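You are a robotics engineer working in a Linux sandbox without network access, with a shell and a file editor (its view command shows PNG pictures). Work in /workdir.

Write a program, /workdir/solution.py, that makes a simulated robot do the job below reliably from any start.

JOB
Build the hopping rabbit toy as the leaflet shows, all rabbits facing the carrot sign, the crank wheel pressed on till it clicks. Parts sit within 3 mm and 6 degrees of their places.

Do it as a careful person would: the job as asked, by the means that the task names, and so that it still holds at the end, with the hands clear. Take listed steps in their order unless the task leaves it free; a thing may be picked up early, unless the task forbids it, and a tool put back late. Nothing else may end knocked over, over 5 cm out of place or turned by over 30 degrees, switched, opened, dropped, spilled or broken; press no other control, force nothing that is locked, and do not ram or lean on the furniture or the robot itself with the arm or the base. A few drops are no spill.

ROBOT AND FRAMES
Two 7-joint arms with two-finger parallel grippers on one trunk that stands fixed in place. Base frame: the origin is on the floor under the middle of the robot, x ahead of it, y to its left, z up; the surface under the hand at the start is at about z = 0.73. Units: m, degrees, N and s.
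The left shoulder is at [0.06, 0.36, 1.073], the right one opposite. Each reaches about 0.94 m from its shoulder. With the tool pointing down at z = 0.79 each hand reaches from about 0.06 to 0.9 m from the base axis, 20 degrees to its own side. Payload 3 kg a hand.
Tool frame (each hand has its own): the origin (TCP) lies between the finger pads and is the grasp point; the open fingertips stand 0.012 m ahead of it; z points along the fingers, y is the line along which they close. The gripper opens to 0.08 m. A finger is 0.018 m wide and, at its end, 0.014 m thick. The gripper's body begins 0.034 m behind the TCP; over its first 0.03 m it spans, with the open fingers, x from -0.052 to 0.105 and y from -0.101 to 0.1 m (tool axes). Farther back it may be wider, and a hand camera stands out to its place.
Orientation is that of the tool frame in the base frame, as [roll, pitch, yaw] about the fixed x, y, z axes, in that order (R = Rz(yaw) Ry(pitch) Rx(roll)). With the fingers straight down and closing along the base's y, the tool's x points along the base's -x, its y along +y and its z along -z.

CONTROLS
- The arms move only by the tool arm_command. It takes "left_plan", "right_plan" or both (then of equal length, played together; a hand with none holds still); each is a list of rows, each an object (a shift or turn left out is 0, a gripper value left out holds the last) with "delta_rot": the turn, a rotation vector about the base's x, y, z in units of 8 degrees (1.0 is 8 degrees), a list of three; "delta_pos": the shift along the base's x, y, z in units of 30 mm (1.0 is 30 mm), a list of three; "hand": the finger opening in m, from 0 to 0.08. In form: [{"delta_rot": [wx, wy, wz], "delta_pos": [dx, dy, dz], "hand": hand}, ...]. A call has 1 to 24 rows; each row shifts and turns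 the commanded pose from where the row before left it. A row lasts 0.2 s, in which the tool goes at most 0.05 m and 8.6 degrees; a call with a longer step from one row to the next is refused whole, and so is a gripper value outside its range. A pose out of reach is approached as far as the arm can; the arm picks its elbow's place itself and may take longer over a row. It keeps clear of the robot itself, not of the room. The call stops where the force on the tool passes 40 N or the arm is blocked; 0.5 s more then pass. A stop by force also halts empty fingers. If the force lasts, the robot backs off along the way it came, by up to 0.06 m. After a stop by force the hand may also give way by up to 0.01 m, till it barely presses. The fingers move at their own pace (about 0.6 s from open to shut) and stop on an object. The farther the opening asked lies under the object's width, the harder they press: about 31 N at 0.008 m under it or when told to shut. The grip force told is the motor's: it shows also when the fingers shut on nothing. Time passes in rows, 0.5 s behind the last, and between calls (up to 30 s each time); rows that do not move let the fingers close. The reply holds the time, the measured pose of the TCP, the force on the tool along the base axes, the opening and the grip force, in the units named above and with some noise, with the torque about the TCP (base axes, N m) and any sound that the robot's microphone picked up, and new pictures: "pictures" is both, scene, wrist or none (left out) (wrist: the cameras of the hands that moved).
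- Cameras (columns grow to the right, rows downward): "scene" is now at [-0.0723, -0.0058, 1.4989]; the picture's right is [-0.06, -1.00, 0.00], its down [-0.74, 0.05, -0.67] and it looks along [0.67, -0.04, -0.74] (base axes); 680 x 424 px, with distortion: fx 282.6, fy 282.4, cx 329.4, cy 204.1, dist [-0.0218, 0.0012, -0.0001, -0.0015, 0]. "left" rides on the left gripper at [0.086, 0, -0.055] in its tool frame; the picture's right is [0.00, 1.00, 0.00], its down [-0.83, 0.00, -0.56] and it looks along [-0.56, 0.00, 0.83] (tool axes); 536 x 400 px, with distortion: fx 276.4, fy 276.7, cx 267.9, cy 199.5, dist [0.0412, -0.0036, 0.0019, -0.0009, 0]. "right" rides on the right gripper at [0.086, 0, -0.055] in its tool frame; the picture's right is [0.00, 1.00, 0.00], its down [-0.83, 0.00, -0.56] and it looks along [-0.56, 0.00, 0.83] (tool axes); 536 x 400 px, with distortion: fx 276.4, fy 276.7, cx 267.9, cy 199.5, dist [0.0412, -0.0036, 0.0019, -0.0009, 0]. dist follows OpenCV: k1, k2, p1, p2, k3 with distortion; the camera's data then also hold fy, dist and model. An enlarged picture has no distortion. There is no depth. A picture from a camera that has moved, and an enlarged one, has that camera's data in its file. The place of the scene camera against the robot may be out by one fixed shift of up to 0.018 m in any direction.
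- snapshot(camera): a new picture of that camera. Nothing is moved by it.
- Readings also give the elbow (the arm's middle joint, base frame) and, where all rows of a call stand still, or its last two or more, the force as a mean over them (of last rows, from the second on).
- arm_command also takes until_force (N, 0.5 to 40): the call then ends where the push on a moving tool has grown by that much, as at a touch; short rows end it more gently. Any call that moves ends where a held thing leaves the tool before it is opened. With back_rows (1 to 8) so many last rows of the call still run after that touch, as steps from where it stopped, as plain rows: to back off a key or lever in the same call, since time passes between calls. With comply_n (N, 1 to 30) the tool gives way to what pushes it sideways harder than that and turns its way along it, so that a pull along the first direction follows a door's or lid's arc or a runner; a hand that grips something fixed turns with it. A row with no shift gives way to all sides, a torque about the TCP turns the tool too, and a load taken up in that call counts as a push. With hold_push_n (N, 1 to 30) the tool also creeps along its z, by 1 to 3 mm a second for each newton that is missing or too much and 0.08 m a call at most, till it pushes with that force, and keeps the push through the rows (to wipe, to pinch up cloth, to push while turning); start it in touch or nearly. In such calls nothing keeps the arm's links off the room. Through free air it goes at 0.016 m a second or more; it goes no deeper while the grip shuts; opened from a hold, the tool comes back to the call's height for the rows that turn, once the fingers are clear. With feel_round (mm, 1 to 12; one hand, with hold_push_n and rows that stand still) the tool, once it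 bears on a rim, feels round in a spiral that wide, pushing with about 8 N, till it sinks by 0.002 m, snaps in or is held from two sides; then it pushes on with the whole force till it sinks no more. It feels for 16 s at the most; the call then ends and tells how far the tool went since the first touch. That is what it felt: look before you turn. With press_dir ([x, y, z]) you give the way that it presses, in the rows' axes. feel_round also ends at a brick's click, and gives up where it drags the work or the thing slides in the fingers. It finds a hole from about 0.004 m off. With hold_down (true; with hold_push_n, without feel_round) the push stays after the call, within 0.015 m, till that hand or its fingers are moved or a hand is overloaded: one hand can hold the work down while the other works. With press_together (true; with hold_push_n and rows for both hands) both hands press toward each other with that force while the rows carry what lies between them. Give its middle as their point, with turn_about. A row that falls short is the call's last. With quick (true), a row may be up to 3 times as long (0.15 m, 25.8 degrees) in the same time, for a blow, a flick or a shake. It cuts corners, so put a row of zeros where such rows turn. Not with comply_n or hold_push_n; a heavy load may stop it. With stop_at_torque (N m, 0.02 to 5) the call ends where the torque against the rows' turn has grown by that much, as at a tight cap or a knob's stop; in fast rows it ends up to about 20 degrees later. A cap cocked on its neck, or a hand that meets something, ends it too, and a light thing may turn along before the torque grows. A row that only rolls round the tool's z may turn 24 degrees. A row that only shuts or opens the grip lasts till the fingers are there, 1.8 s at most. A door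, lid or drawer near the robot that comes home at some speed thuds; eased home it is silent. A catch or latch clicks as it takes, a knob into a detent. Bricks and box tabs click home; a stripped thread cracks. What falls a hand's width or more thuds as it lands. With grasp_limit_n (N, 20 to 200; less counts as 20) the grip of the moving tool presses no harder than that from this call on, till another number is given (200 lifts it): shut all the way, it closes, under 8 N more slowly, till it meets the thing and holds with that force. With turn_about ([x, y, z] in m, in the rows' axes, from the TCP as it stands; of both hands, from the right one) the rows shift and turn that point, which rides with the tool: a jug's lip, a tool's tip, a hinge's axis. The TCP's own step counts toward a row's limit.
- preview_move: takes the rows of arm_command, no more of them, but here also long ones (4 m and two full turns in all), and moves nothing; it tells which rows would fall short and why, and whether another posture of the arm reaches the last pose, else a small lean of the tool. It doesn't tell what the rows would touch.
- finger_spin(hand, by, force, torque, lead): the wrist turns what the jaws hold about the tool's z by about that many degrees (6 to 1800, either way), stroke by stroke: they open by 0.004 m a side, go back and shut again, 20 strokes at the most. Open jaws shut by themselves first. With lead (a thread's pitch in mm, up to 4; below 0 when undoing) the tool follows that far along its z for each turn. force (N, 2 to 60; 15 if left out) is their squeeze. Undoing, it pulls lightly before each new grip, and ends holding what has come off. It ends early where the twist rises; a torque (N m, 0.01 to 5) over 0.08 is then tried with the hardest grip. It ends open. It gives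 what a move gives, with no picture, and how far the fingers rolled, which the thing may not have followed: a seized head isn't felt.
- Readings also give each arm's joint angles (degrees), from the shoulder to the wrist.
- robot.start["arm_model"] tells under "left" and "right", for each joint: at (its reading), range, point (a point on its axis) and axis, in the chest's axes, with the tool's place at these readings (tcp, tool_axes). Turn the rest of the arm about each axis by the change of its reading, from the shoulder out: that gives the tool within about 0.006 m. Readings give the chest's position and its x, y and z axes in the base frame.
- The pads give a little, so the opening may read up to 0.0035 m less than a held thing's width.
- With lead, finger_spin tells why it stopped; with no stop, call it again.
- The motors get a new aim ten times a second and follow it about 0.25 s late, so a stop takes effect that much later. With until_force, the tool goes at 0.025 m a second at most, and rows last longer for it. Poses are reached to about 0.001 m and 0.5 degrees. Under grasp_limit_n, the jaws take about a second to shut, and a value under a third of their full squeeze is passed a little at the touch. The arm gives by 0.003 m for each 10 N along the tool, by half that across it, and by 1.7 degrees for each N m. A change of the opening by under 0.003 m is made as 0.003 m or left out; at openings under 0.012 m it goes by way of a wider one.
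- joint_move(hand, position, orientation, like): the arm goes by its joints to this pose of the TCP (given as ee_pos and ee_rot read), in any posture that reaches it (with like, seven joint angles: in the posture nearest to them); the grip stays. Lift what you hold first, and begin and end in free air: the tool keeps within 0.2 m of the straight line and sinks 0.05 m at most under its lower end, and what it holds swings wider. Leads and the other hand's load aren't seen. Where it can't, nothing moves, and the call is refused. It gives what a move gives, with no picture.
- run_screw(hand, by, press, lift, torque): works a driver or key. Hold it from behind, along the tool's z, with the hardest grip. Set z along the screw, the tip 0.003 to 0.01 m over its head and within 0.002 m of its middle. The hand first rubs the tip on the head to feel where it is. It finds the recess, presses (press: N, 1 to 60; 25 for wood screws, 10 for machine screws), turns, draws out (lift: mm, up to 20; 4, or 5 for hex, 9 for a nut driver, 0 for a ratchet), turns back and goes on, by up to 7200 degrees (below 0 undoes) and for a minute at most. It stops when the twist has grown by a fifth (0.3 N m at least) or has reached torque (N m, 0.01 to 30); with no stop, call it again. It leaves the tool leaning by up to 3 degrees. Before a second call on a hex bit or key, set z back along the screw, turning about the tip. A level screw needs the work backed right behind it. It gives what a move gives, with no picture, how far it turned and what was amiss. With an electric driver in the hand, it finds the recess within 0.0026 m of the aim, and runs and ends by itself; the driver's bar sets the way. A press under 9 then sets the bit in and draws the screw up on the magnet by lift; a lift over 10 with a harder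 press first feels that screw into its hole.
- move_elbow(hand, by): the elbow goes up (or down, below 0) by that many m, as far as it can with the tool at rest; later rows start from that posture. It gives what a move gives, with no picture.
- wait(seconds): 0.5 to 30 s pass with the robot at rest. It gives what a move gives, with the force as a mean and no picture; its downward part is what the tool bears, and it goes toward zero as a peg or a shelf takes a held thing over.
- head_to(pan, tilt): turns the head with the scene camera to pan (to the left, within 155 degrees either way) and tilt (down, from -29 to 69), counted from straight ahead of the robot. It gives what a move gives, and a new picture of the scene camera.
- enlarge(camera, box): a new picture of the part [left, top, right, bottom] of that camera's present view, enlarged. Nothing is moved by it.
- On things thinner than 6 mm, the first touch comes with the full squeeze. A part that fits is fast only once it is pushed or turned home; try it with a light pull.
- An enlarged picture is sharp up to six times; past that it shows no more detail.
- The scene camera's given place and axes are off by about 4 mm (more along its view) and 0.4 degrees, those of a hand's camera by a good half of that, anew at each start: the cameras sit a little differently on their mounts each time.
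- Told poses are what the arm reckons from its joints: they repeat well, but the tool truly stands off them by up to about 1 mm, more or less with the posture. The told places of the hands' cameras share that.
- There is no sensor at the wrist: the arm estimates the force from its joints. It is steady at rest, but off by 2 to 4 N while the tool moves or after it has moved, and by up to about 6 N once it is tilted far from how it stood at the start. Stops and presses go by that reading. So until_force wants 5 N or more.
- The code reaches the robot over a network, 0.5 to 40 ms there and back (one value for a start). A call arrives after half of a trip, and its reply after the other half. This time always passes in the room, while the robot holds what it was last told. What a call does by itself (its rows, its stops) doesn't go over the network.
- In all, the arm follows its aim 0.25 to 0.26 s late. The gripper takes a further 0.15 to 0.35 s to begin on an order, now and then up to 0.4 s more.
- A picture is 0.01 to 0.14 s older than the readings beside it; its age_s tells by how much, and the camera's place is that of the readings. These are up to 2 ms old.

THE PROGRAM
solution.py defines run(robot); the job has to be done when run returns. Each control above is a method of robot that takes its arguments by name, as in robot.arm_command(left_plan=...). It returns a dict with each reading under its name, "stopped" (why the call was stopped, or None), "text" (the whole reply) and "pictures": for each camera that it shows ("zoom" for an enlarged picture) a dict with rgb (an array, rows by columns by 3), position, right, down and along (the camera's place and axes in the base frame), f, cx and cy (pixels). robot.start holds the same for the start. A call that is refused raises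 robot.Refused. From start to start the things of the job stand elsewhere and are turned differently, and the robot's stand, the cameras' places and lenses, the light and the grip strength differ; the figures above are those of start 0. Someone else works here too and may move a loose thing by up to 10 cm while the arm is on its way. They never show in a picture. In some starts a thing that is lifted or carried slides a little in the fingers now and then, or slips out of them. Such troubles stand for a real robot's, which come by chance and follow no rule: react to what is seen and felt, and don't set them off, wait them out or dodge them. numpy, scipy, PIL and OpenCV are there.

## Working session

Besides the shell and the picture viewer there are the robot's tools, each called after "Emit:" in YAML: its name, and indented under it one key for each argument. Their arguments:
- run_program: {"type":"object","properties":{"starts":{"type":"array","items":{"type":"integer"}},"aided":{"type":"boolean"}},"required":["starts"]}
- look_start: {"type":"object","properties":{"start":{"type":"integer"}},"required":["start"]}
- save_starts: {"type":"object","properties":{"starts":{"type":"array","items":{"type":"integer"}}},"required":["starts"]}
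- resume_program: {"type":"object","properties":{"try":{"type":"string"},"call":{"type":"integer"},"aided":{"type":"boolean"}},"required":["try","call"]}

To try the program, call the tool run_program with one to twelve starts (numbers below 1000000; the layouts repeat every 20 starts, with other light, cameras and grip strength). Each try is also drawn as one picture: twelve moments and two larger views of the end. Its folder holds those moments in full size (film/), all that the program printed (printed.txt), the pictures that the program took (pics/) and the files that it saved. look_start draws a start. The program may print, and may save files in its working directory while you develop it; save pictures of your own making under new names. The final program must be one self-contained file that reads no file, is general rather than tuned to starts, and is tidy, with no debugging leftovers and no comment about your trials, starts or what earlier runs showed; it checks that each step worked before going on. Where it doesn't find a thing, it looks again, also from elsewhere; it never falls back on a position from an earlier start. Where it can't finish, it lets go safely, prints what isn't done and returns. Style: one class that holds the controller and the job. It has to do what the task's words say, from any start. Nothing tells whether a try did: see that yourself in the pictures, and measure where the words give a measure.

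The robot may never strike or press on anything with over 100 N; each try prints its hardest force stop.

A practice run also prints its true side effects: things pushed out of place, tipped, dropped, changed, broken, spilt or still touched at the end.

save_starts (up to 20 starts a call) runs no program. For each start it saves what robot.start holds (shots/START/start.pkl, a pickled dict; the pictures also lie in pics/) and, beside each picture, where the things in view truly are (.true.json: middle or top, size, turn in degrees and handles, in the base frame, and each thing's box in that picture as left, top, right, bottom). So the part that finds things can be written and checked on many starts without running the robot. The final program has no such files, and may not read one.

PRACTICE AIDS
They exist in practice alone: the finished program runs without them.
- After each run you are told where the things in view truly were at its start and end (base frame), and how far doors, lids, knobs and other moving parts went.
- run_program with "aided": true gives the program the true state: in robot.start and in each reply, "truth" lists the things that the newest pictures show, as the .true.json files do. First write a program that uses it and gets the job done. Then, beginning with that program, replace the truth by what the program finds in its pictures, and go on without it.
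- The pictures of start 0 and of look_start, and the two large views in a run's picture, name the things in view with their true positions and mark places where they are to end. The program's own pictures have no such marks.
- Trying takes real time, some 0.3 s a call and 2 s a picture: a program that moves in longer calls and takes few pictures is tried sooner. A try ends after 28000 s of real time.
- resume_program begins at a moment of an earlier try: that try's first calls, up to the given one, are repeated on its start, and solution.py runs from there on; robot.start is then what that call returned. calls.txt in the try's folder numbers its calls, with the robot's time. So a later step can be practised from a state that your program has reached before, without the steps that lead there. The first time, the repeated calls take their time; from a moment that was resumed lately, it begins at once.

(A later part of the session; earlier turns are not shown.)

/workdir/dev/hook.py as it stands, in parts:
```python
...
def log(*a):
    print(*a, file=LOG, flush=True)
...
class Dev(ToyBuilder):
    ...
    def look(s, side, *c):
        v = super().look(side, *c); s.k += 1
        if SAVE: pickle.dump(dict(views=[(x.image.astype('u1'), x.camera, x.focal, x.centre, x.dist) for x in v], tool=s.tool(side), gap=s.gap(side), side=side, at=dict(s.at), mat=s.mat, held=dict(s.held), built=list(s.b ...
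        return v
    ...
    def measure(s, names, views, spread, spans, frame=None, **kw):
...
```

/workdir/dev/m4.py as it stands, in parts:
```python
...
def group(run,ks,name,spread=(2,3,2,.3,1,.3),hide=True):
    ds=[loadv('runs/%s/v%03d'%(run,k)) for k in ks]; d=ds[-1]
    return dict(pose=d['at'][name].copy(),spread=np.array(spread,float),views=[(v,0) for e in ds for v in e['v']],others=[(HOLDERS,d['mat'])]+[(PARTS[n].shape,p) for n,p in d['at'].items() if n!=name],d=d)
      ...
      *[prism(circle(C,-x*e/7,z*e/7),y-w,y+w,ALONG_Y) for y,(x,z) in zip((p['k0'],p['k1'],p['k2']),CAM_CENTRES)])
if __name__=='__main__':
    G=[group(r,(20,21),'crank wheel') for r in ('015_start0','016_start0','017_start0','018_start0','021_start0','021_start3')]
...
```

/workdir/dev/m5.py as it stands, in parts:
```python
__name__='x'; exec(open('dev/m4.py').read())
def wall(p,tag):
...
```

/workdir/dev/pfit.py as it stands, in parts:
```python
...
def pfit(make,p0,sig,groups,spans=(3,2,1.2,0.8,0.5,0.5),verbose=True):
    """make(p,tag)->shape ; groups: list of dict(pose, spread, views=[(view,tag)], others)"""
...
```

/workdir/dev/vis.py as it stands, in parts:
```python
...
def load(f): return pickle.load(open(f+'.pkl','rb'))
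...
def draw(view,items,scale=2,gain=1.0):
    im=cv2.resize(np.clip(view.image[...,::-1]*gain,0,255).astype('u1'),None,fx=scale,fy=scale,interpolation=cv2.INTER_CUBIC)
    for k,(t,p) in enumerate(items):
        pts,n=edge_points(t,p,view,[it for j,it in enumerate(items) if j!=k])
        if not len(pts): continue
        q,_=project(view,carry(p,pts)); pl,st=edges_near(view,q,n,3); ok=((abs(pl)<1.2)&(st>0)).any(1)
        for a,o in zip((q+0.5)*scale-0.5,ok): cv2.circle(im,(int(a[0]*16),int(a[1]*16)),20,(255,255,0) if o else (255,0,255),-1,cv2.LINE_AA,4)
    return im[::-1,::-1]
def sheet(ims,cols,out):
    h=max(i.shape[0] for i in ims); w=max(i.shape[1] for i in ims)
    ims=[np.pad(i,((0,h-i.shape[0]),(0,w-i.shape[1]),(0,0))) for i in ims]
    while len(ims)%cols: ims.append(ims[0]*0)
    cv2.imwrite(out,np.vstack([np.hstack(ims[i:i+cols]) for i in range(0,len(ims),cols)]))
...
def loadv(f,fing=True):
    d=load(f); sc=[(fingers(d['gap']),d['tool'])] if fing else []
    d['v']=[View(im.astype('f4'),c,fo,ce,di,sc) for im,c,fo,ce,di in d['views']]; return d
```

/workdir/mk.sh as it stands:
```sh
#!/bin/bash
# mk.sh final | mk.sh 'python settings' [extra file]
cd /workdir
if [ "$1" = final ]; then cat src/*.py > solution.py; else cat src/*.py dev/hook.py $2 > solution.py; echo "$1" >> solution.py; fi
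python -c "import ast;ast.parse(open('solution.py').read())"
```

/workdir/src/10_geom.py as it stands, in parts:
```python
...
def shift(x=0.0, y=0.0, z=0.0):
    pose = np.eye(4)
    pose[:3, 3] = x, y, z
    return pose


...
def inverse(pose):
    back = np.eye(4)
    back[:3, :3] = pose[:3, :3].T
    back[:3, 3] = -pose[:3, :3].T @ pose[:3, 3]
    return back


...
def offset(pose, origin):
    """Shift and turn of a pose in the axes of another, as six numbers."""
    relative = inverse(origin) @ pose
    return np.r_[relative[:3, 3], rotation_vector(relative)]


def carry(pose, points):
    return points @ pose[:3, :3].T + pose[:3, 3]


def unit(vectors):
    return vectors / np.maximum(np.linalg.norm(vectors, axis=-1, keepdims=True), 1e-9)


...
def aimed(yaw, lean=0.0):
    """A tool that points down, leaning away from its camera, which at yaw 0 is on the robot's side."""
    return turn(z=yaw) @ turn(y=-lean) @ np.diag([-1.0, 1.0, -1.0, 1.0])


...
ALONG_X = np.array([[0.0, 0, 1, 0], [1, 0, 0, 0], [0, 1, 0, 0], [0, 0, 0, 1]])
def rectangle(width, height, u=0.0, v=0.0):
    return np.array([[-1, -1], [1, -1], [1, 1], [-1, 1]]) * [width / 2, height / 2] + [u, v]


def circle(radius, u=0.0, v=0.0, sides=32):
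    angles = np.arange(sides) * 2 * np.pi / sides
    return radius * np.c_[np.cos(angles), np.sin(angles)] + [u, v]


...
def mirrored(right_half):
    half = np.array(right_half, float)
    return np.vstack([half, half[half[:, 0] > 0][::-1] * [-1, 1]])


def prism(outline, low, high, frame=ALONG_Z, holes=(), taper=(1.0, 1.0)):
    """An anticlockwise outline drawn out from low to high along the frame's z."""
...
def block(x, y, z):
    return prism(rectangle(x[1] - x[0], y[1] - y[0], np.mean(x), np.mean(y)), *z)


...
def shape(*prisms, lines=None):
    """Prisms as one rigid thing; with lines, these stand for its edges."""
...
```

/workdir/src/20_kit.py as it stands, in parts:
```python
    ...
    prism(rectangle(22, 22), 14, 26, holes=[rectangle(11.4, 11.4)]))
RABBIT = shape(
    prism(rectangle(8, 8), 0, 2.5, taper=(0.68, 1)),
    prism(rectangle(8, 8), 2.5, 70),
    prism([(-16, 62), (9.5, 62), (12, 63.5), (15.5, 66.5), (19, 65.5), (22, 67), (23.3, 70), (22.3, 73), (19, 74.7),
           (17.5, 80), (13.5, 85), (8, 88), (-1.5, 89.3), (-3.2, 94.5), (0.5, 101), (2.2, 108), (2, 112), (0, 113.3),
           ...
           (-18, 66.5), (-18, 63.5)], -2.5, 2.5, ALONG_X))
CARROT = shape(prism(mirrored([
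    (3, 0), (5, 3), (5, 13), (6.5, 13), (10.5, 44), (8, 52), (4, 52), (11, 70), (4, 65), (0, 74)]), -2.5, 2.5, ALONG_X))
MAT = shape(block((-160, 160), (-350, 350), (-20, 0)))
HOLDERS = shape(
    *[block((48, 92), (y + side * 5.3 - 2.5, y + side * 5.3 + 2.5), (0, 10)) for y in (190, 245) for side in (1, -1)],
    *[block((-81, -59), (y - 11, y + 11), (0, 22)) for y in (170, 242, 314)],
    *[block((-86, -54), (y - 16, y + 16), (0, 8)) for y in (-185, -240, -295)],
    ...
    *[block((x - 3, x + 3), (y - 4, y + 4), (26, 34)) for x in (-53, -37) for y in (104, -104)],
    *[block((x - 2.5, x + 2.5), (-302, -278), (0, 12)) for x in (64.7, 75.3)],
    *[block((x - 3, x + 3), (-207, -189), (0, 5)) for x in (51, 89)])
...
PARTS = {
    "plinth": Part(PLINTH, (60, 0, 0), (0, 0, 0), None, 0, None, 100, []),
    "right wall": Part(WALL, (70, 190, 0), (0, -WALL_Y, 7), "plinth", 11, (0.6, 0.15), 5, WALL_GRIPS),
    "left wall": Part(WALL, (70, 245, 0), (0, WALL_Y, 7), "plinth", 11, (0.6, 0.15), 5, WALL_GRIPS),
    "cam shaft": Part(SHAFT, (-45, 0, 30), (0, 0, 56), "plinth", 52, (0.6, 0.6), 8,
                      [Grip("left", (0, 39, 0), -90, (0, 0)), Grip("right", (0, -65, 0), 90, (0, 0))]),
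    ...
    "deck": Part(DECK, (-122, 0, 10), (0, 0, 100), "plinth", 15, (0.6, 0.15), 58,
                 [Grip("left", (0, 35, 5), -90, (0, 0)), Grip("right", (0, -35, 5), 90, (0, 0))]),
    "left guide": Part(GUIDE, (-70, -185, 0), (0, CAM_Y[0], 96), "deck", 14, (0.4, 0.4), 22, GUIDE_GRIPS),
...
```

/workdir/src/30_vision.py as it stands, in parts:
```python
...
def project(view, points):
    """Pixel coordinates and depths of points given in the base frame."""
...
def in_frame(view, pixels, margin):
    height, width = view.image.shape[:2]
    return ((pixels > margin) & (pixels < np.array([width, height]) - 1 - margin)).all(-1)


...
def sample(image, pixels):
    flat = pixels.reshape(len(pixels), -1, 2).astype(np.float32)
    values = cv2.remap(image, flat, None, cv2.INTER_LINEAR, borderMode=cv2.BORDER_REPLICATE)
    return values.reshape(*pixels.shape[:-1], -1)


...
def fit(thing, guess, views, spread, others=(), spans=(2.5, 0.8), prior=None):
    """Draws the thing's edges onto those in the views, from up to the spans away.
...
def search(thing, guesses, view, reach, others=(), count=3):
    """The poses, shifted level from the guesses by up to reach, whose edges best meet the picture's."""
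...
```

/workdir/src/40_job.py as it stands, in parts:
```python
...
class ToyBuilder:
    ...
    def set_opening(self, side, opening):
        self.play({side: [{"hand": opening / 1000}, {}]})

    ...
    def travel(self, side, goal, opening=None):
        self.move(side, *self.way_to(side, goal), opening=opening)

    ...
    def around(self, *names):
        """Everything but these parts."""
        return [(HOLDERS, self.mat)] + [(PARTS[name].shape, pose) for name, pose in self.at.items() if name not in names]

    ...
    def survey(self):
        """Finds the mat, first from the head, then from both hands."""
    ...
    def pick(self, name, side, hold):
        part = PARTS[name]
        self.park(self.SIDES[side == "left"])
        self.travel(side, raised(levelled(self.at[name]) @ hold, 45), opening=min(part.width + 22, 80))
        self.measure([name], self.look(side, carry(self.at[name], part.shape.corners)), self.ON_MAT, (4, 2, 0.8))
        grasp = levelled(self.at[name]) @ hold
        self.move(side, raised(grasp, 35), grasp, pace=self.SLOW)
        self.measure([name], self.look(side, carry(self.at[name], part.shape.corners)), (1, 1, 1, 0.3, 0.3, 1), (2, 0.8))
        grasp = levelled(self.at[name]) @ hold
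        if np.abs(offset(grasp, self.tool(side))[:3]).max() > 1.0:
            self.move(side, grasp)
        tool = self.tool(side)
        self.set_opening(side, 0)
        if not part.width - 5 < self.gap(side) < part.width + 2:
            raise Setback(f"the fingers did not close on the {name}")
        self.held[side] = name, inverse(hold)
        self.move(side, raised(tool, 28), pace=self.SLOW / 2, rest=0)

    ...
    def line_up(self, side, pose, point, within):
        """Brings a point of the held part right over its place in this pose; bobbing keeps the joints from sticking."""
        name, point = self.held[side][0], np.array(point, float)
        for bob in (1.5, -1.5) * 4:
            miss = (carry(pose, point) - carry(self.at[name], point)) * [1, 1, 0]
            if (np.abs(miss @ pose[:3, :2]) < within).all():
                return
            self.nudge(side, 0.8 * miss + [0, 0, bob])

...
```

View /workdir/pics/t.png

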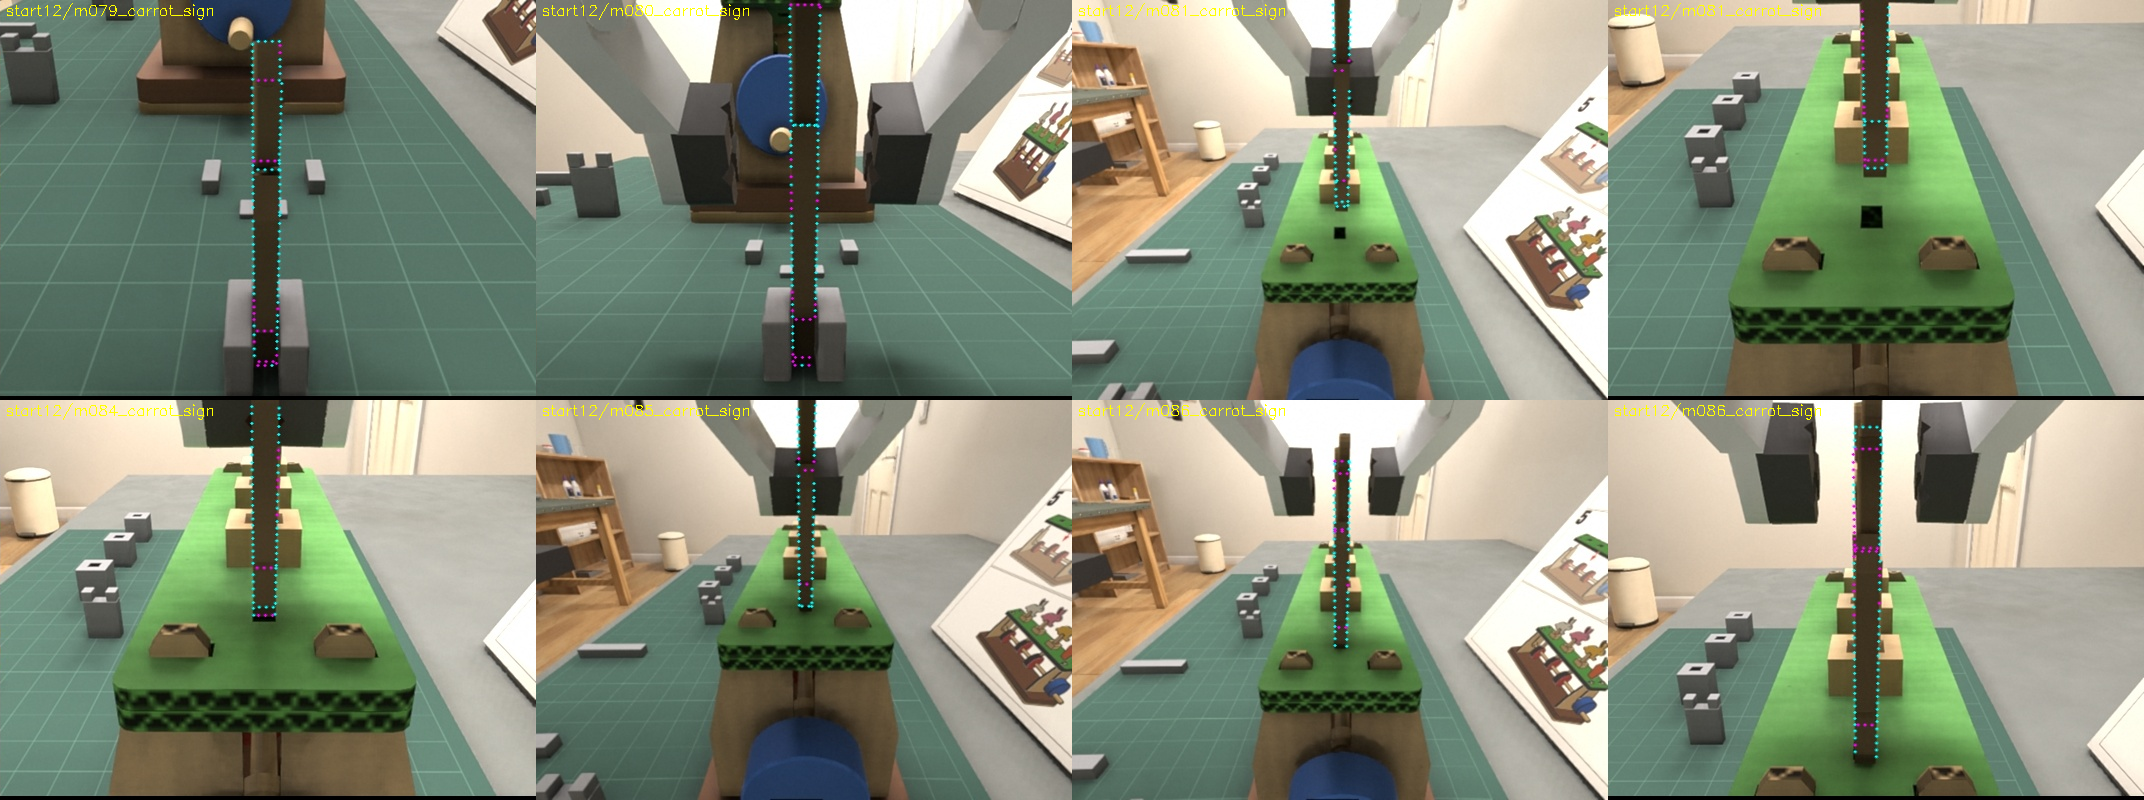

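```bash
cd /workdir && cat > dev/bob.py <<'E'
import re,glob,sys,numpy as np
D=[]
for f in glob.glob('/workdir/runs/%s/log.txt'%sys.argv[1]):
    prev=None
    for l in open(f):
        m=re.match(r'\s+move c(\d+) t\d+ (\w) err \[(.*?)\] F.*seat \[(.*?)\]',l)
        if not m: prev=None; continue
        e=np.array(m[3].split(),float); p=np.array(m[4].split(),float)[:3]
        if prev is not None:
            dp=p-prev[1]; dc=dp-(e-prev[0])
            if 1.2<abs(dc[2])<1.8: D.append(np.r_[dc,dp,prev[0],e])
        prev=e,p
D=np.array(D); print(len(D))
for ax in (0,1):
    print('axis',ax)
    for lo,hi in ((0,.1),(.1,.2),(.2,.3),(.3,.45),(.45,.7),(.7,2)):
        s=(abs(D[:,ax])>=lo)&(abs(D[:,ax])<hi); sg=np.sign(D[s,ax]+1e-9)
        print(' cmd %.2f n %d moved %.2f sd %.2f | err before %.2f after %.2f sd %.2f'%(abs(D[s,ax]).mean(),s.sum(),(D[s,3+ax]*sg).mean(),(D[s,3+ax]*sg).std(),(D[s,6+ax]*sg).mean(),(D[s,9+ax]*sg).mean(),(D[s,9+ax]*sg).std()))
E
python dev/bob.py '025*'; for s in 1 11; do dev/lg 025_start$s 135 | grep -B3 'PECK deck\|tabs' | grep 'tabs\|PECK\|move' | cut -c1-110 | grep -A1 -B1 'PECK\|tabs' | awk '/tabs|PECK/{print;next}{print $0}' | grep -v '^--' | head -24; done
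```

```text
185
axis 0
 cmd 0.05 n 46 moved 0.08 sd 0.27 | err before 0.03 after 0.05 sd 0.28
 cmd 0.15 n 36 moved 0.23 sd 0.38 | err before -0.22 after -0.14 sd 0.34
 cmd 0.24 n 27 moved 0.28 sd 0.49 | err before -0.20 after -0.16 sd 0.44
 cmd 0.37 n 43 moved 0.62 sd 0.49 | err before -0.33 after -0.08 sd 0.36
 cmd 0.56 n 27 moved 0.91 sd 0.30 | err before -0.37 after -0.01 sd 0.34
 cmd 0.75 n 6 moved 1.13 sd 0.17 | err before -0.45 after -0.07 sd 0.21
axis 1
 cmd 0.07 n 14 moved 0.10 sd 0.32 | err before -0.12 after -0.09 sd 0.34
 cmd 0.17 n 29 moved 0.44 sd 0.47 | err before -0.32 after -0.05 sd 0.41
 cmd 0.24 n 26 moved 0.18 sd 0.33 | err before -0.27 after -0.33 sd 0.43
 cmd 0.36 n 69 moved 0.47 sd 0.48 | err before -0.32 after -0.20 sd 0.41
 cmd 0.54 n 39 moved 1.03 sd 0.25 | err before -0.41 after 0.08 sd 0.29
 cmd 0.73 n 7 moved 1.21 sd 0.45 | err before -0.29 after 0.19 sd 0.64
 v032 c128 right wall +0 moved [0.01 -0.09 0.02 0.12 0.01 -0.01] match (0.91, 96) true [0.1 0.5 -0.6]
 tabs [0.19 -0.32]
 move c136 t161 l err [0.1 -0.9 2.8] F [-0.8, 0.5, 2.6] gap 57.4 seat [1.01 0.34 18.05 -1.72 -0.4 0.34]
 move c138 t163 l err [-0.3 -1. -0.1] F [-0.3, 1.0, -2.2] gap 57.4 seat [0.5 0.19 20.51 -2.11 0. 0.22]
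 PECK deck False
 v034 c139 plinth +0 moved [0.34 -0.34 0. 0. -0. -0.2] match (0.98, 157) true [0.6 0.4 -0.5]
 v034 c139 right wall +0 moved [0.01 -0.05 0.01 0.03 0. -0.01] match (0.92, 77) true [0.1 0.3 -0.6]
 tabs [0.35 -0.1]
 move c141 t165 l err [0.4 0.2 3.1] F [-1.8, 1.0, 2.0] gap 57.4 seat [0.41 0.7 18.1 -1.61 0.01 0.02]
 move c143 t167 l err [-0.2 0.8 0.4] F [-0.8, 1.2, -2.3] gap 57.4 seat [-0.25 1.23 20.89 -2.08 0.04 -0.08]
 PECK deck False
 v036 c144 plinth +0 moved [-0.19 0.2 0. -0. -0. 0.03] match (1.0, 159) true [0.4 0.6 -0.5]
 v036 c144 right wall +0 moved [0. -0.05 0.01 -0.02 0. -0.01] match (0.91, 75) true [-0. 0.5 -0.6]
 tabs [0.37 -0.01]
 move c147 t171 l err [0.4 0.4 2.7] F [-1.9, 1.4, 2.9] gap 57.4 seat [0.2 0.9 17.98 -1.58 0.04 -0.]
 move c149 t172 l err [-0.4 0.4 -0.5] F [-0.5, 1.7, -2.4] gap 57.4 seat [-0.66 0.83 21.48 -2.07 0.08 -0.1]
 PECK deck False
 v038 c150 plinth +0 moved [-0.12 -0.28 0. -0. -0. -0.03] match (0.98, 158) true [0.3 0.4 -0.5]
 v038 c150 right wall +0 moved [0.01 -0.05 0.01 -0.05 0. -0.01] match (0.95, 77) true [-0.2 0.3 -0.6]
 tabs [0.31 0.05]
 move c160 t182 l err [0.9 0.3 3.1] F [-2.7, -0.3, 2.7] gap 57.4 seat [0.59 -0.13 18.08 -1.57 0.08 0.13]
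 move c162 t184 l err [0.1 0.4 0.6] F [-1.9, 0.1, -2.3] gap 57.4 seat [-0.32 -0.1 21.07 -2.04 0.06 -0.07]
 PECK deck False
 v040 c163 plinth +0 moved [0.52 -0.03 0. -0. -0. 0.01] match (0.98, 159) true [0.8 0.3 -0.5]
 v032 c121 right wall +0 moved [0.01 -0.05 0.02 -0.24 0.01 -0.02] match (0.88, 109) true [1.3 1. -0.9]
 tabs [0.9 0.41]
 move c131 t156 l err [0. -0.4 3.2] F [-0.2, 0.4, 5.2] gap 57.2 seat [-0.3 1.18 18.57 -1.51 0.24 0.14]
 move c133 t157 l err [-0.2 -0.2 -0.4] F [-0.1, -0.1, -0.7] gap 57.2 seat [-0.55 1.29 20.14 -2.09 0.25 0.04]
 PECK deck False
 v034 c134 plinth +0 moved [0.32 -0.07 0. -0. -0. 0.06] match (0.99, 174) true [1.8 0.8 -0.8]
 v034 c134 right wall +0 moved [0. -0.06 0.01 -0.12 0. -0.02] match (1.0, 86) true [1.7 0.8 -0.9]
 tabs [0.87 0.18]
 move c139 t162 l err [0.1 -0.4 2.5] F [-0.2, 0.6, 3.7] gap 57.2 seat [-0.25 0.91 18.58 -1.69 0.15 -0.02]
 move c141 t164 l err [0.1 -0.3 -0.9] F [-0.5, 0.6, -0.5] gap 57.2 seat [-0.22 0.97 21.14 -2.08 0.23 0.]
 PECK deck False
 v036 c142 plinth +0 moved [-0.08 -0.09 0. -0. -0. 0.02] match (0.99, 174) true [1.7 0.7 -0.8]
 v036 c142 right wall +0 moved [0. -0.04 0.01 -0.17 0. -0.01] match (0.98, 87) true [1.6 0.8 -0.9]
 tabs [0.68 0.28]
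 move c146 t168 l err [0.2 -0.8 3.2] F [-1.5, 2.0, 5.1] gap 57.2 seat [0.17 0.94 18.36 -1.48 0.13 -0.02]
 move c148 t170 l err [-0. -0.4 -0.8] F [-0.2, 1.0, -1.0] gap 57.2 seat [-0.04 1.26 19.71 -2.04 0.26 -0.02]
 PECK deck False
 v038 c149 plinth +0 moved [-0.03 0.12 0. 0. -0. 0.03] match (0.99, 174) true [1.7 0.8 -0.8]
 v038 c149 right wall +0 moved [0.01 -0.06 0.01 -0.13 0.01 -0.01] match (0.99, 88) true [1.7 0.8 -0.9]
 tabs [0.67 0.2]
 move c158 t178 l err [0.4 -0.4 0.4] F [0.3, 0.6, -0.1] gap 57.2 seat [0.82 0.34 20.9 -2.04 0.16 -0.04]
 v039 c160 deck +0 HELD moved [-0.03 -0. -0.03 0.03 0.06 -0.02] match (0.94, 243) true [0.5 0.4 0.5]
 PECK deck True
 v040 c161 plinth +0 moved [0.14 0.04 0. -0. -0. 0.01] match (0.99, 173) true [1.8 0.9 -0.8]
```

```bash
cd /workdir && cat > dev/x31.py <<'E'
def MAIN(d):
    d.survey()
    for side, name, h in (('right', 'carrot sign', 95), ('left', 'pink rabbit', 135), ('left', 'white rabbit', 135), ('left', 'yellow rabbit', 135)):
        for yaw in (0, 35) if name[0] in 'cp' else (0,):
            d.travel(side, d.at[name] @ shift(0, 0, h) @ aimed(yaw, 25))
            c = carry(d.at[name], PARTS[name].shape.corners); m = np.median(c[:, 2])
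            v = d.look(side, c, c[c[:, 2] >= m], c[c[:, 2] <= m])
            d.measure([name], v, d.ON_MAT, (4, 2, 0.8))
E
./mk.sh "" dev/x31.py && python dev/smoke.py; cat dev/vis.py
```

```text
built 1 calls 39 clock 18.5
import pickle,glob,os,sys,time
for f in sorted(glob.glob('/workdir/src/[123]*.py')): exec(open(f).read())
def load(f): return pickle.load(open(f+'.pkl','rb'))
def mkview(P,mount=np.eye(4),scene=()):
    C=np.eye(4); C[:3,:3]=Rotation.from_matrix(np.stack([P['right'],P['down'],P['along']],1)).as_matrix(); C[:3,3]=P['position']*1000
    return View(P['rgb'].astype('f4'),C@mount,np.array([P['f'],P.get('fy',P['f'])]),np.array([P['cx'],P['cy']])-0.5,P.get('dist',np.zeros(5)),list(scene))
def draw(view,items,scale=2,gain=1.0):
    im=cv2.resize(np.clip(view.image[...,::-1]*gain,0,255).astype('u1'),None,fx=scale,fy=scale,interpolation=cv2.INTER_CUBIC)
    for k,(t,p) in enumerate(items):
        pts,n=edge_points(t,p,view,[it for j,it in enumerate(items) if j!=k])
        if not len(pts): continue
        q,_=project(view,carry(p,pts)); pl,st=edges_near(view,q,n,3); ok=((abs(pl)<1.2)&(st>0)).any(1)
        for a,o in zip((q+0.5)*scale-0.5,ok): cv2.circle(im,(int(a[0]*16),int(a[1]*16)),20,(255,255,0) if o else (255,0,255),-1,cv2.LINE_AA,4)
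    return im[::-1,::-1]
def sheet(ims,cols,out):
    h=max(i.shape[0] for i in ims); w=max(i.shape[1] for i in ims)
    ims=[np.pad(i,((0,h-i.shape[0]),(0,w-i.shape[1]),(0,0))) for i in ims]
    while len(ims)%cols: ims.append(ims[0]*0)
    cv2.imwrite(out,np.vstack([np.hstack(ims[i:i+cols]) for i in range(0,len(ims),cols)]))
np.set_printoptions(precision=2,suppress=True,linewidth=160)
def loadv(f,fing=True):
    d=load(f); sc=[(fingers(d['gap']),d['tool'])] if fing else []
    d['v']=[View(im.astype('f4'),c,fo,ce,di,sc) for im,c,fo,ce,di in d['views']]; return d
```

Emit:
run_program:
  starts: [0]
  aided: true

```text
start 0: the program ran to its end; ended at 23 s after 39 calls; force stops 0; side effects: none; picture: runs/026_start0/film.png
truly, at the start (base frame, m): end wall middle [0.685, 0.14, 0.804], turned -90.0 degrees; end wall middle [0.685, 0.195, 0.804], turned -90.0 degrees; cam shaft middle [0.57, -0.057, 0.779], turned -146.0 degrees; grass deck middle [0.493, -0.05, 0.765], turned -90.0 degrees; guide block middle [0.545, -0.235, 0.763], turned -90.0 degrees; white hopping rabbit middle [0.545, 0.12, 0.807], turned -90.0 degrees; guide block middle [0.545, -0.29, 0.763], turned -90.0 degrees; pink hopping rabbit middle [0.545, 0.192, 0.807], turned -90.0 degrees; guide block middle [0.545, -0.345, 0.763], turned -90.0 degrees; yellow hopping rabbit middle [0.545, 0.264, 0.807], turned -90.0 degrees; carrot sign middle [0.685, -0.34, 0.787], turned -90.0 degrees; crank wheel middle [0.685, -0.259, 0.772], turned 163.0 degrees; toy plinth middle [0.675, -0.05, 0.759], turned -90.0 degrees; cam toy board middle [0.615, -0.05, 0.757], turned -90.0 degrees; cam toy leaflet middle [0.932, -0.078, 0.863], turned -78.0 degrees
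truly, at the end (base frame, m): end wall middle [0.685, 0.14, 0.804], turned -90.0 degrees; end wall middle [0.685, 0.195, 0.804], turned -90.0 degrees; cam shaft middle [0.57, -0.057, 0.779], turned -146.0 degrees; grass deck middle [0.493, -0.05, 0.765], turned -90.0 degrees; guide block middle [0.545, -0.235, 0.763], turned -90.0 degrees; white hopping rabbit middle [0.545, 0.12, 0.807], turned -90.0 degrees; guide block middle [0.545, -0.29, 0.763], turned -90.0 degrees; pink hopping rabbit middle [0.545, 0.192, 0.807], turned -90.0 degrees; guide block middle [0.545, -0.345, 0.763], turned -90.0 degrees; yellow hopping rabbit middle [0.545, 0.264, 0.807], turned -90.0 degrees; carrot sign middle [0.685, -0.34, 0.787], turned -90.0 degrees; crank wheel middle [0.685, -0.259, 0.772], turned 163.0 degrees; toy plinth middle [0.675, -0.05, 0.759], turned -90.0 degrees; cam toy board middle [0.615, -0.05, 0.757], turned -90.0 degrees; cam toy leaflet middle [0.932, -0.078, 0.863], turned -78.0 degrees
built 1 calls 39 clock 22.6
```

```bash
cd /workdir && dev/lg 026_start0 | grep ' v0' | cut -c1-140; cat > dev/m6.py <<'E'
exec(open('dev/vis.py').read())
def rect(d,name,ylim,zlim,sc=8,x=-2.5):
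    Y,Z=np.meshgrid(np.arange(ylim[1],ylim[0],-1/sc),np.arange(zlim[1],zlim[0],-1/sc)); P=carry(d['at'][name],np.dstack([0*Y+x,Y,Z])); out=None
    for v in d['v']:
        q=project(v,P)[0]; im=sample(v.image,q); ok=in_frame(v,q,2)
        out=im if out is None else np.where(ok[...,None],im,out)
    out=np.clip(out[...,::-1]*1.2,0,255).astype('u1').copy()
    f=lambda y,z:(int((ylim[1]-y)*sc),int((zlim[1]-z)*sc))
    for y in range(ylim[0],ylim[1]+1,5): cv2.line(out,f(y,zlim[0]),f(y,zlim[0]+1.5),(0,255,255),1); cv2.putText(out,str(y),f(y+1,zlim[0]+2),0,.35,(0,255,255))
    for z in range(zlim[0],zlim[1]+1,5): cv2.line(out,f(ylim[1],z),f(ylim[1]-1.5,z),(0,255,255),1); cv2.putText(out,str(z),f(ylim[1]-2,z-.5),0,.35,(0,255,255))
    for b in PARTS[name].shape.prisms[-1:]:
        for y,z in b.rings[0]: cv2.circle(out,f(y,z),2,(255,255,0),-1)
    return out
if __name__=='__main__':
    sheet([rect(loadv('runs/026_start0/v005'),'carrot sign',(-20,20),(-5,80),10),rect(loadv('runs/026_start0/v007'),'pink rabbit',(-30,30),(35,120),10)],2,'pics/t.png')
E
python dev/m6.py
```

```text
 v005 c14 carrot sign +0 moved [0.69 0.37 -1.27 0.03 -0.09 -0.2] match (0.85, 614) true [-1.1 0.7 -1.9]
 v006 c19 carrot sign +0 moved [0.29 -0.12 0.04 0.04 0.12 0.28] match (0.86, 669) true [-0.8 0.5 -1.9]
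 v007 c24 pink rabbit +0 moved [0.43 0.15 0.21 -0.04 -0.02 -0.1] match (0.67, 728) true [-1. 1. -0.4]
 v008 c29 pink rabbit +0 moved [-0.01 -0.82 0.48 -0.08 -0.24 0.11] match (0.75, 818) true [-1.3 0.2 0.]
 v009 c34 white rabbit +0 moved [0.11 -0.02 0.34 -0.06 0.02 -0.48] match (0.66, 739) true [-1.4 0.8 -0.3]
 v010 c39 yellow rabbit +0 moved [-0.23 0.2 0.86 -0.19 -0.14 -0.28] match (0.68, 736) true [-1.8 1.2 0.2]
```

View /workdir/pics/t.png

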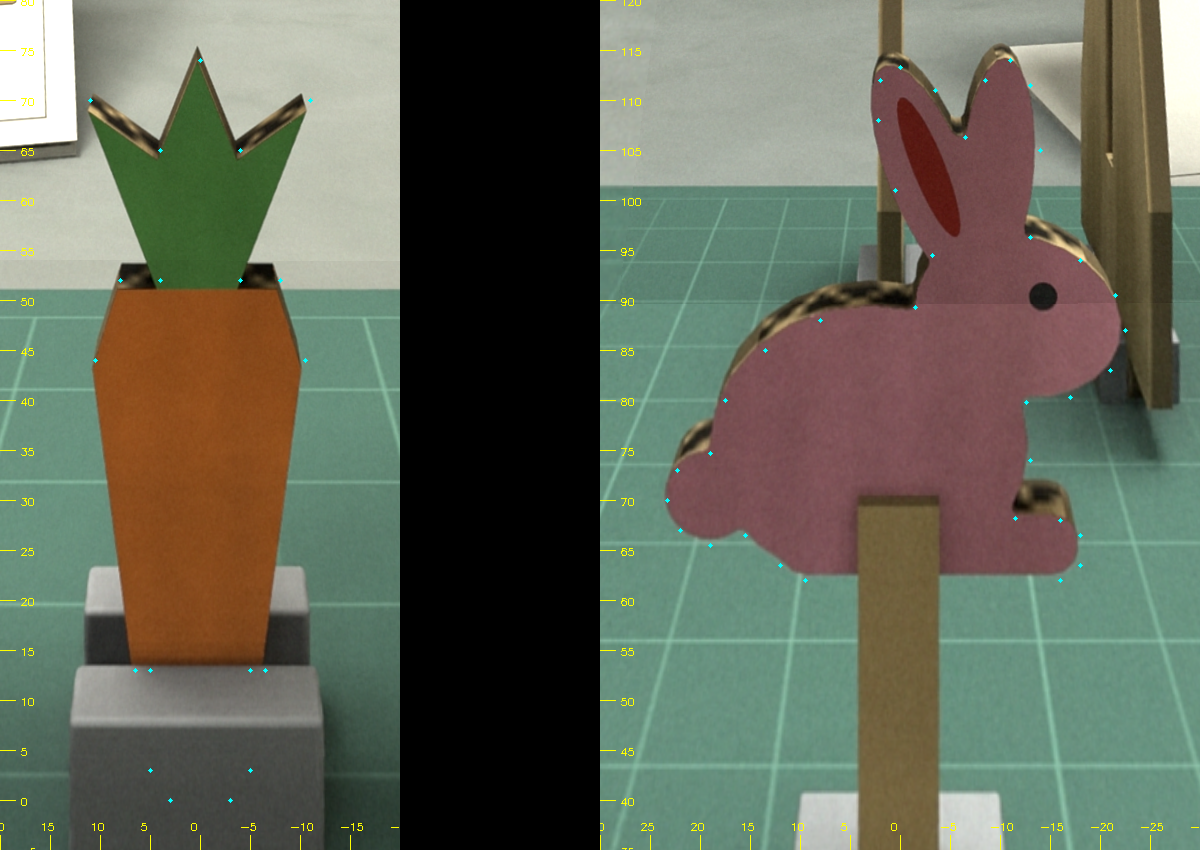

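```bash
cd /workdir && python - <<'E'
import json,glob
for t in json.load(open(glob.glob('shots/0/pics/*scene.true.json')[0])) if isinstance(json.load(open(glob.glob('shots/0/pics/*scene.true.json')[0])),list) else json.load(open(glob.glob('shots/0/pics/*scene.true.json')[0])).values():
    if 'carrot' in str(t) or 'pink' in str(t) or 'board' in str(t): print(str(t)[:300])
E
cat > dev/m7.py <<'E'
exec(open('dev/m4.py').read().replace("__name__=='__main__'","0"))
import re
def ks(run,name,held):
    out=[]
    for l in open('runs/%s/log.txt'%run):
        m=re.match(r'\s+v(\d+) c\d+ %s \+0 (HELD)?'%name,l)
        if m and bool(m[2])==held: out.append(int(m[1]))
    return out
def carrot(p,tag):
    return shape(prism(mirrored([(p['a'],0),(p['b'],p['zb']),(p['b'],p['zc']),(p['c'],p['zc']),(p['d'],p['zd']),(p['e'],p['ze']),(p['f'],p['ze']),(p['g'],p['zg']),(p['h'],p['zh']),(0,p['zt'])]),-2.5,2.5,ALONG_X))
G=[group('026_start0',(5,6),'carrot sign',(2,2,2,.3,.3,.5))]
for r in ('025_start2','025_start5','025_start19','023_start3'):
    k=ks(r,'carrot sign',False); G.append(group(r,k[:2],'carrot sign',(1,1,2,.3,.3,.5)))
    g=group(r,ks(r,'carrot sign',True)[:1],'carrot sign',(1,1,2,.3,.3,.5)); 
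    d0=loadv('runs/%s/v%03d'%(r,k[1])); g['pose']=g['d']['tool']@inverse(d0['tool'])@G[-1]['pose']; G.append(g)
p=pfit(carrot,dict(a=3,b=5,zb=3,zc=13,c=6.5,d=10.5,zd=43,e=8,ze=51,f=4,g=11,zg=69,h=4,zh=64,zt=74),dict(zt=0.05,b=.3,a=.5),G,spans=(2,1.5,1,.6,.4,.4))
ims=[draw(v,[(carrot(p,0),G[i]['pose'])]+G[i]['others'][:1],1) for i,j in ((0,1),(0,5),(2,1),(4,1)) for v,_ in G[i]['views'][j:j+1]]
sheet(ims,4,'pics/t.png')
E
python dev/m7.py
```

```text
[{'name': 'end wall', 'centre': [0.685, 0.14, 0.804], 'size': [0.005, 0.08, 0.108], 'yaw': -90.0, 'tilt': 0, 'foot_top_z': [0.75, 0.858], 'box': [272, 158, 278, 189]}, {'name': 'end wall', 'centre': [0.685, 0.195, 0.804], 'size': [0.005, 0.08, 0.108], 'yaw': -90.0, 'tilt': 0, 'foot_top_z': [0.75, 0.
match 0.895 5789
{'a': (3.6, 0.16), 'b': (4.57, 0.09), 'zb': (3.44, 1.9), 'zc': (12.79, 0.06), 'c': (6.6, 0.01), 'd': (10.58, 0.01), 'zd': (42.8, 0.07), 'e': (8.05, 0.01), 'ze': (50.96, 0.05), 'f': (4.05, 0.01), 'g': (11.08, 0.01), 'zg': (69.08, 0.06), 'h': (4.04, 0.01), 'zh': (63.85, 0.06), 'zt': (74.02, 0.05)}
   [ 0.48  0.01  0.84 -0.01  0.18  0.01]
   [-0.02 -0.56  0.05 -0.15 -0.   -0.24]
   [-0.01 -0.11 -0.13 -0.12  0.2   0.14]
   [ 0.08 -0.01 -0.13 -0.08 -0.06  0.12]
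   [ 0.16  0.3  -0.17 -0.17  0.21  0.12]
   [-0.12  0.4  -0.07  0.07  0.06 -0.23]
   [-0.81  0.33  1.08 -0.07  0.24 -0.35]
   [-0.19  0.39 -0.09  0.08  0.14  0.13]
   [ 0.02  0.54 -0.08 -0.04 -0.05  0.35]
```

View /workdir/pics/t.png

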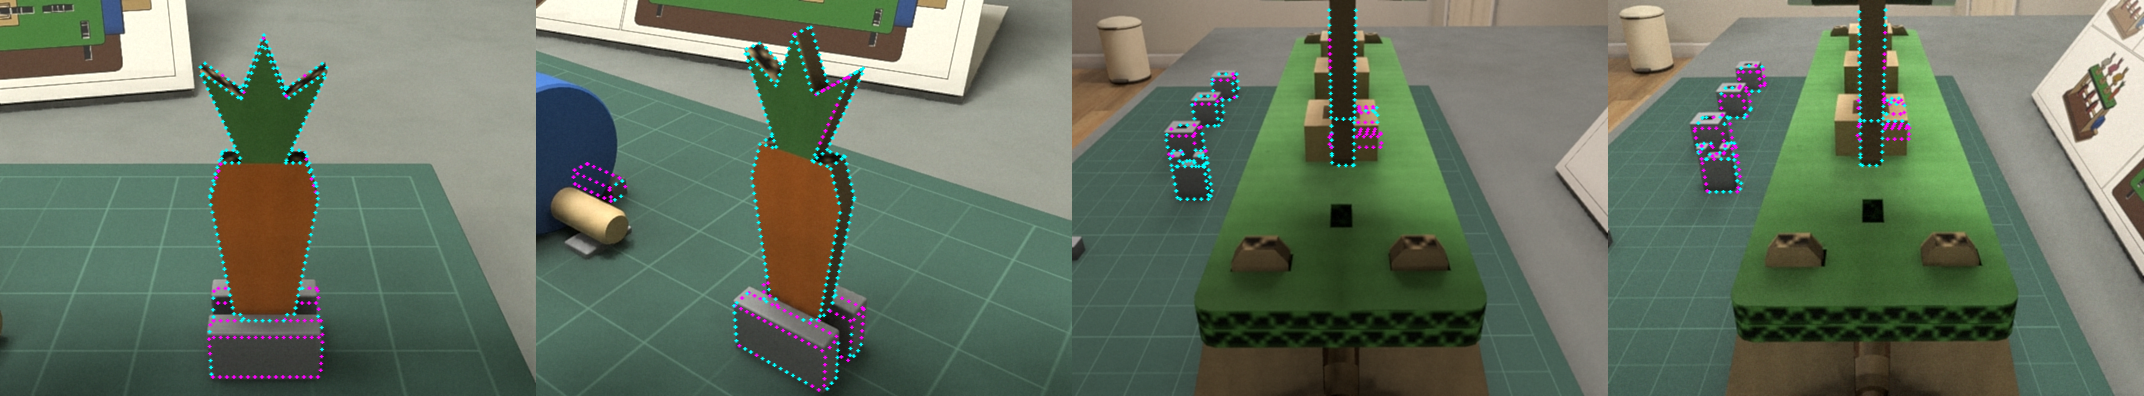

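```bash
cd /workdir && cat > dev/m8.py <<'E'
exec(open('dev/m7.py').read().split("def carrot")[0])
O=np.array([(-15.5,62.5),(9.5,62.5),(12,64),(15.5,67.2),(19,66.3),(22,67.5),(23.3,70.5),(22.3,73.7),(19,75.3),(17.5,80.5),(13.5,85.8),(8,88.8),(-1.5,89.8),(-3.2,94.8),(0.7,101),(2.8,108),(2.3,112.3),(0.3,113.3),(-3.3,111),(-6,106.7),(-7.7,112),(-10.3,114),(-12.6,111.5),(-13.5,105),(-12.6,96.5),(-17.5,94.6),(-21,91),(-22,87.3),(-20.5,83.5),(-16.7,81),(-12.2,80.3),(-12.6,74.5),(-11.2,68.7),(-15.7,68.6),(-17.7,66.8),(-17.7,64.2)])
T=np.roll(O,-1,0)-np.roll(O,1,0); N=unit(T[:,::-1]*[1,-1])
def outline(p): return O+N*np.array([p['n%d'%i] for i in range(len(O))])[:,None]
def rabbit(p,tag):
    return shape(prism(rectangle(p['w'],p['w']),0,p['zc'],taper=(p['t'],1)),prism(rectangle(p['w'],p['w']),p['zc'],p['zr']),prism(outline(p),-p['h'],p['h'],ALONG_X))
G=[group('026_start0',k,n,(2,2,.5,.3,.3,.5)) for k,n in (((7,8),'pink rabbit'),((9,),'white rabbit'),((10,),'yellow rabbit'))]
for r,n in (('025_start2','pink rabbit'),('025_start5','white rabbit'),('025_start19','yellow rabbit')):
    k=ks(r,n,False); G.append(group(r,k[:2],n,(1,1,1,.3,.3,.5)))
    g=group(r,ks(r,n,True)[:1],n,(1,.5,.5,.3,.3,.5))
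    d0=loadv('runs/%s/v%03d'%(r,k[1])); g['pose']=g['d']['tool']@inverse(d0['tool'])@G[-1]['pose']; G.append(g)
p0=dict(w=8,zc=2.5,t=.68,zr=70,h=2.5,**{'n%d'%i:0 for i in range(len(O))})
p=pfit(rabbit,p0,dict(w=.2,t=.1,h=.1,**{'n%d'%i:.5 for i in range(len(O))}),G,spans=(1.5,1,.6,.4,.4),verbose=False)
print({k:round(p[k],2) for k in list(p0)[:5]}); print([tuple(map(float,q)) for q in outline(p).round(1)])
for g in G: print(offset(g['pose'],g['prior']),fit(rabbit(p,0),g['pose'],[v for v,_ in g['views']],(1,1,1,.3,.3,.3),g['others'],(.8,)).match.round(2))
ims=[draw(v,[(rabbit(p,0),G[i]['pose'])]+G[i]['others'][:1],1) for i,j in ((0,2),(0,5),(3,1),(4,1)) for v,_ in G[i]['views'][j:j+1]]
sheet(ims,4,'pics/t.png')
E
python dev/m8.py
```

```text
{'w': np.float64(8.04), 'zc': np.float64(1.8), 't': np.float64(0.64), 'zr': np.float64(70.46), 'h': np.float64(2.45)}
[(-15.5, 62.3), (9.5, 62.4), (12.1, 63.8), (15.6, 66.8), (19.0, 65.9), (22.3, 67.2), (23.8, 70.5), (22.6, 74.0), (19.0, 75.3), (18.2, 80.9), (13.8, 86.1), (8.1, 89.2), (-1.6, 89.6), (-2.5, 94.7), (0.8, 101.0), (2.9, 108.0), (2.8, 112.5), (0.1, 114.1), (-3.2, 110.9), (-6.3, 105.5), (-8.0, 111.8), (-10.4, 114.9), (-13.1, 111.7), (-13.8, 105.0), (-12.9, 96.6), (-17.7, 95.0), (-21.5, 91.3), (-22.7, 87.3), (-21.0, 83.1), (-16.9, 80.6), (-12.4, 80.2), (-13.1, 74.5), (-11.4, 68.8), (-15.6, 68.2), (-17.9, 66.9), (-18.0, 64.0)]
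[ 0.79  0.09 -1.04  0.1   0.05  0.44] 0.84
[ 0.77  0.1  -0.54  0.04 -0.07  0.14] 0.84
[ 0.79  0.41 -0.5   0.06 -0.    0.34] 0.86
[-0.01 -0.75 -0.78 -0.05  0.02 -0.28] 0.87
[ 0.03 -0.84  0.1  -0.28  0.01  0.33] 0.93
[ 0.24 -0.54 -0.77  0.1  -0.04 -0.13] 0.86
[ 0.22  0.28 -0.31  0.24  0.2   0.23] 0.87
[-0.03 -0.08 -0.07  0.03  0.14 -0.06] 0.8
[ 0.23 -0.4  -0.24  0.01  0.3  -0.02] 0.9
```

View /workdir/pics/t.png

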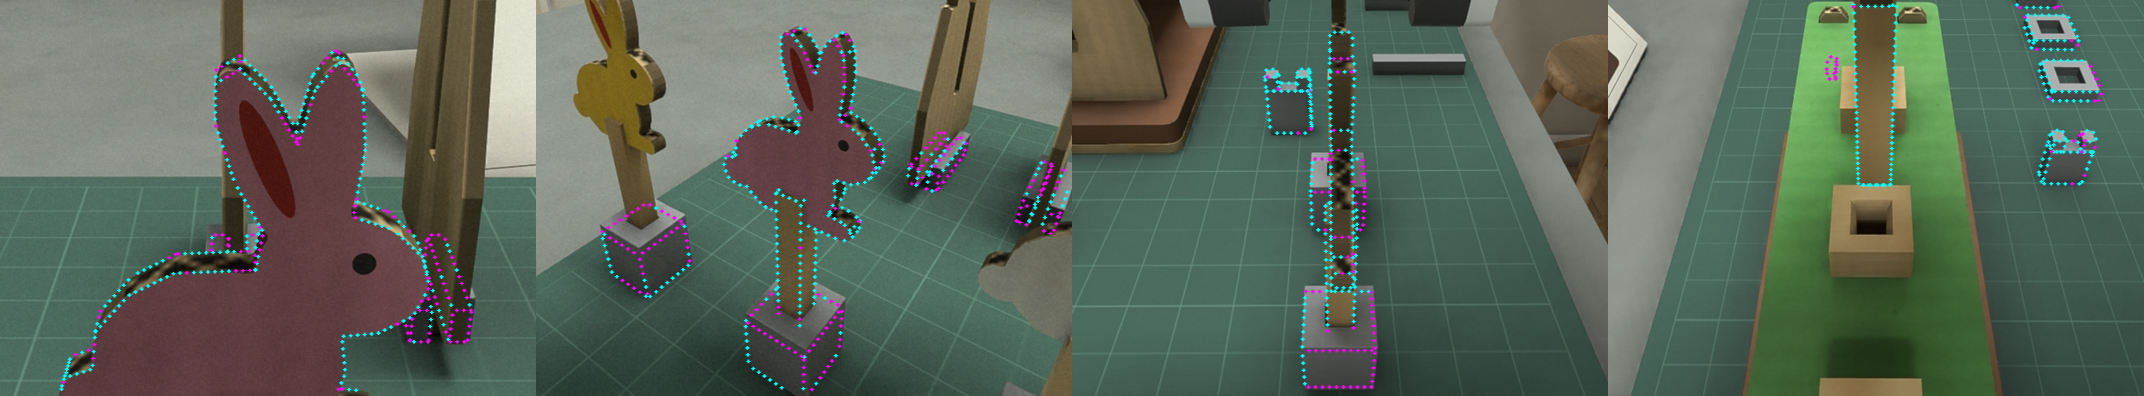

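```bash
cd /workdir && python - <<'E'
import textwrap
O=[(-15.5, 62.4), (9.5, 62.4), (12.1, 63.8), (15.6, 66.8), (19.0, 65.9), (22.3, 67.2), (23.8, 70.5), (22.6, 74.0), (19.0, 75.3), (18.2, 80.9), (13.8, 86.1), (8.1, 89.2), (-1.6, 89.6), (-2.5, 94.7), (0.8, 101.0), (2.9, 108.0), (2.8, 112.5), (0.1, 114.1), (-3.2, 110.9), (-6.3, 105.5), (-8.0, 111.8), (-10.4, 114.7), (-13.1, 111.7), (-13.8, 105.0), (-12.9, 96.6), (-17.7, 95.0), (-21.5, 91.3), (-22.7, 87.3), (-21.0, 83.1), (-16.9, 80.6), (-12.4, 80.2), (-13.1, 74.5), (-11.4, 68.8), (-15.6, 68.2), (-17.9, 66.9), (-18.0, 64.0)]
txt=' '.join('(%g,_%g),'%(y,round(z-.4,1)) for y,z in O)[:-1]
body=textwrap.fill('prism(['+txt+'],_-2.5,_2.5,_ALONG_X))',112,initial_indent='    ',subsequent_indent='           ').replace(',_',', ')
p='src/20_kit.py'; s=open(p).read()
a=s.index('RABBIT = shape('); b=s.index('MAT = shape')
s=s[:a]+'''RABBIT = shape(
    prism(rectangle(8, 8), 0, 1.6, taper=(0.63, 1)),
    prism(rectangle(8, 8), 1.6, 70),
'''+body+'''
CARROT = shape(prism(mirrored([
    (3.5, 0), (4.8, 2.5), (4.8, 13), (6.5, 13), (10.5, 43), (8, 51), (4, 51), (11, 69), (4, 64), (0, 74)]), -2.5, 2.5, ALONG_X))
'''+s[b:]
s=s.replace('''(-302, -278), (0, 12)) for x in (64.7, 75.3)],''','''(-301, -279), (0, 10)) for x in (64.7, 75.3)],
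    *[block((-151, -93), (y - 4, y + 4), (0, 10)) for y in (50, -50)],''')
s=s.replace('''block((-81, -59), (y - 11, y + 11), (0, 22))''','''block((-81, -59), (y - 11, y + 11), (0, 20))''')
s=s.replace('(0, 35, 5)','(0, 22, 5)').replace('(0, -35, 5)','(0, -22, 5)')
open(p,'w').write(s)
p='src/40_job.py'; s=open(p).read()
s=s.replace('for bob in (1.5, -1.5) * 4:','for bob in (1.5, -1.5) * 5:').replace('0.8 * miss +','0.55 * miss +')
s=s.replace('''        self.measure([name], self.look(side, carry(self.at[name], part.shape.corners)), self.ON_MAT, (4, 2, 0.8))
''','''        views = self.look(side, carry(self.at[name], part.shape.corners))
        guesses = [self.at[name]] + search(part.shape, [self.at[name]], views[-1], 15, self.around(name))
        self.at[name] = max((fit(part.shape, guess, views, self.ON_MAT, self.around(name), (3, 1.2)) for guess in guesses),
                            key=lambda found: found.match).pose
        self.measure([name], views, self.ON_MAT, (2, 0.8))
''')
s=s.replace('''        self.set_opening(side, 0)
        if not part.width''','''        self.set_opening(side, 0)
        if not part.width''')
open(p,'w').write(s)
E
./mk.sh "" && python dev/smoke.py; du -sh runs; df -h . | tail -1
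```

```text
built 13 calls 293 clock 300.6
1.8G	runs
/dev/vda        252G  3.5G   78G   5% /
```

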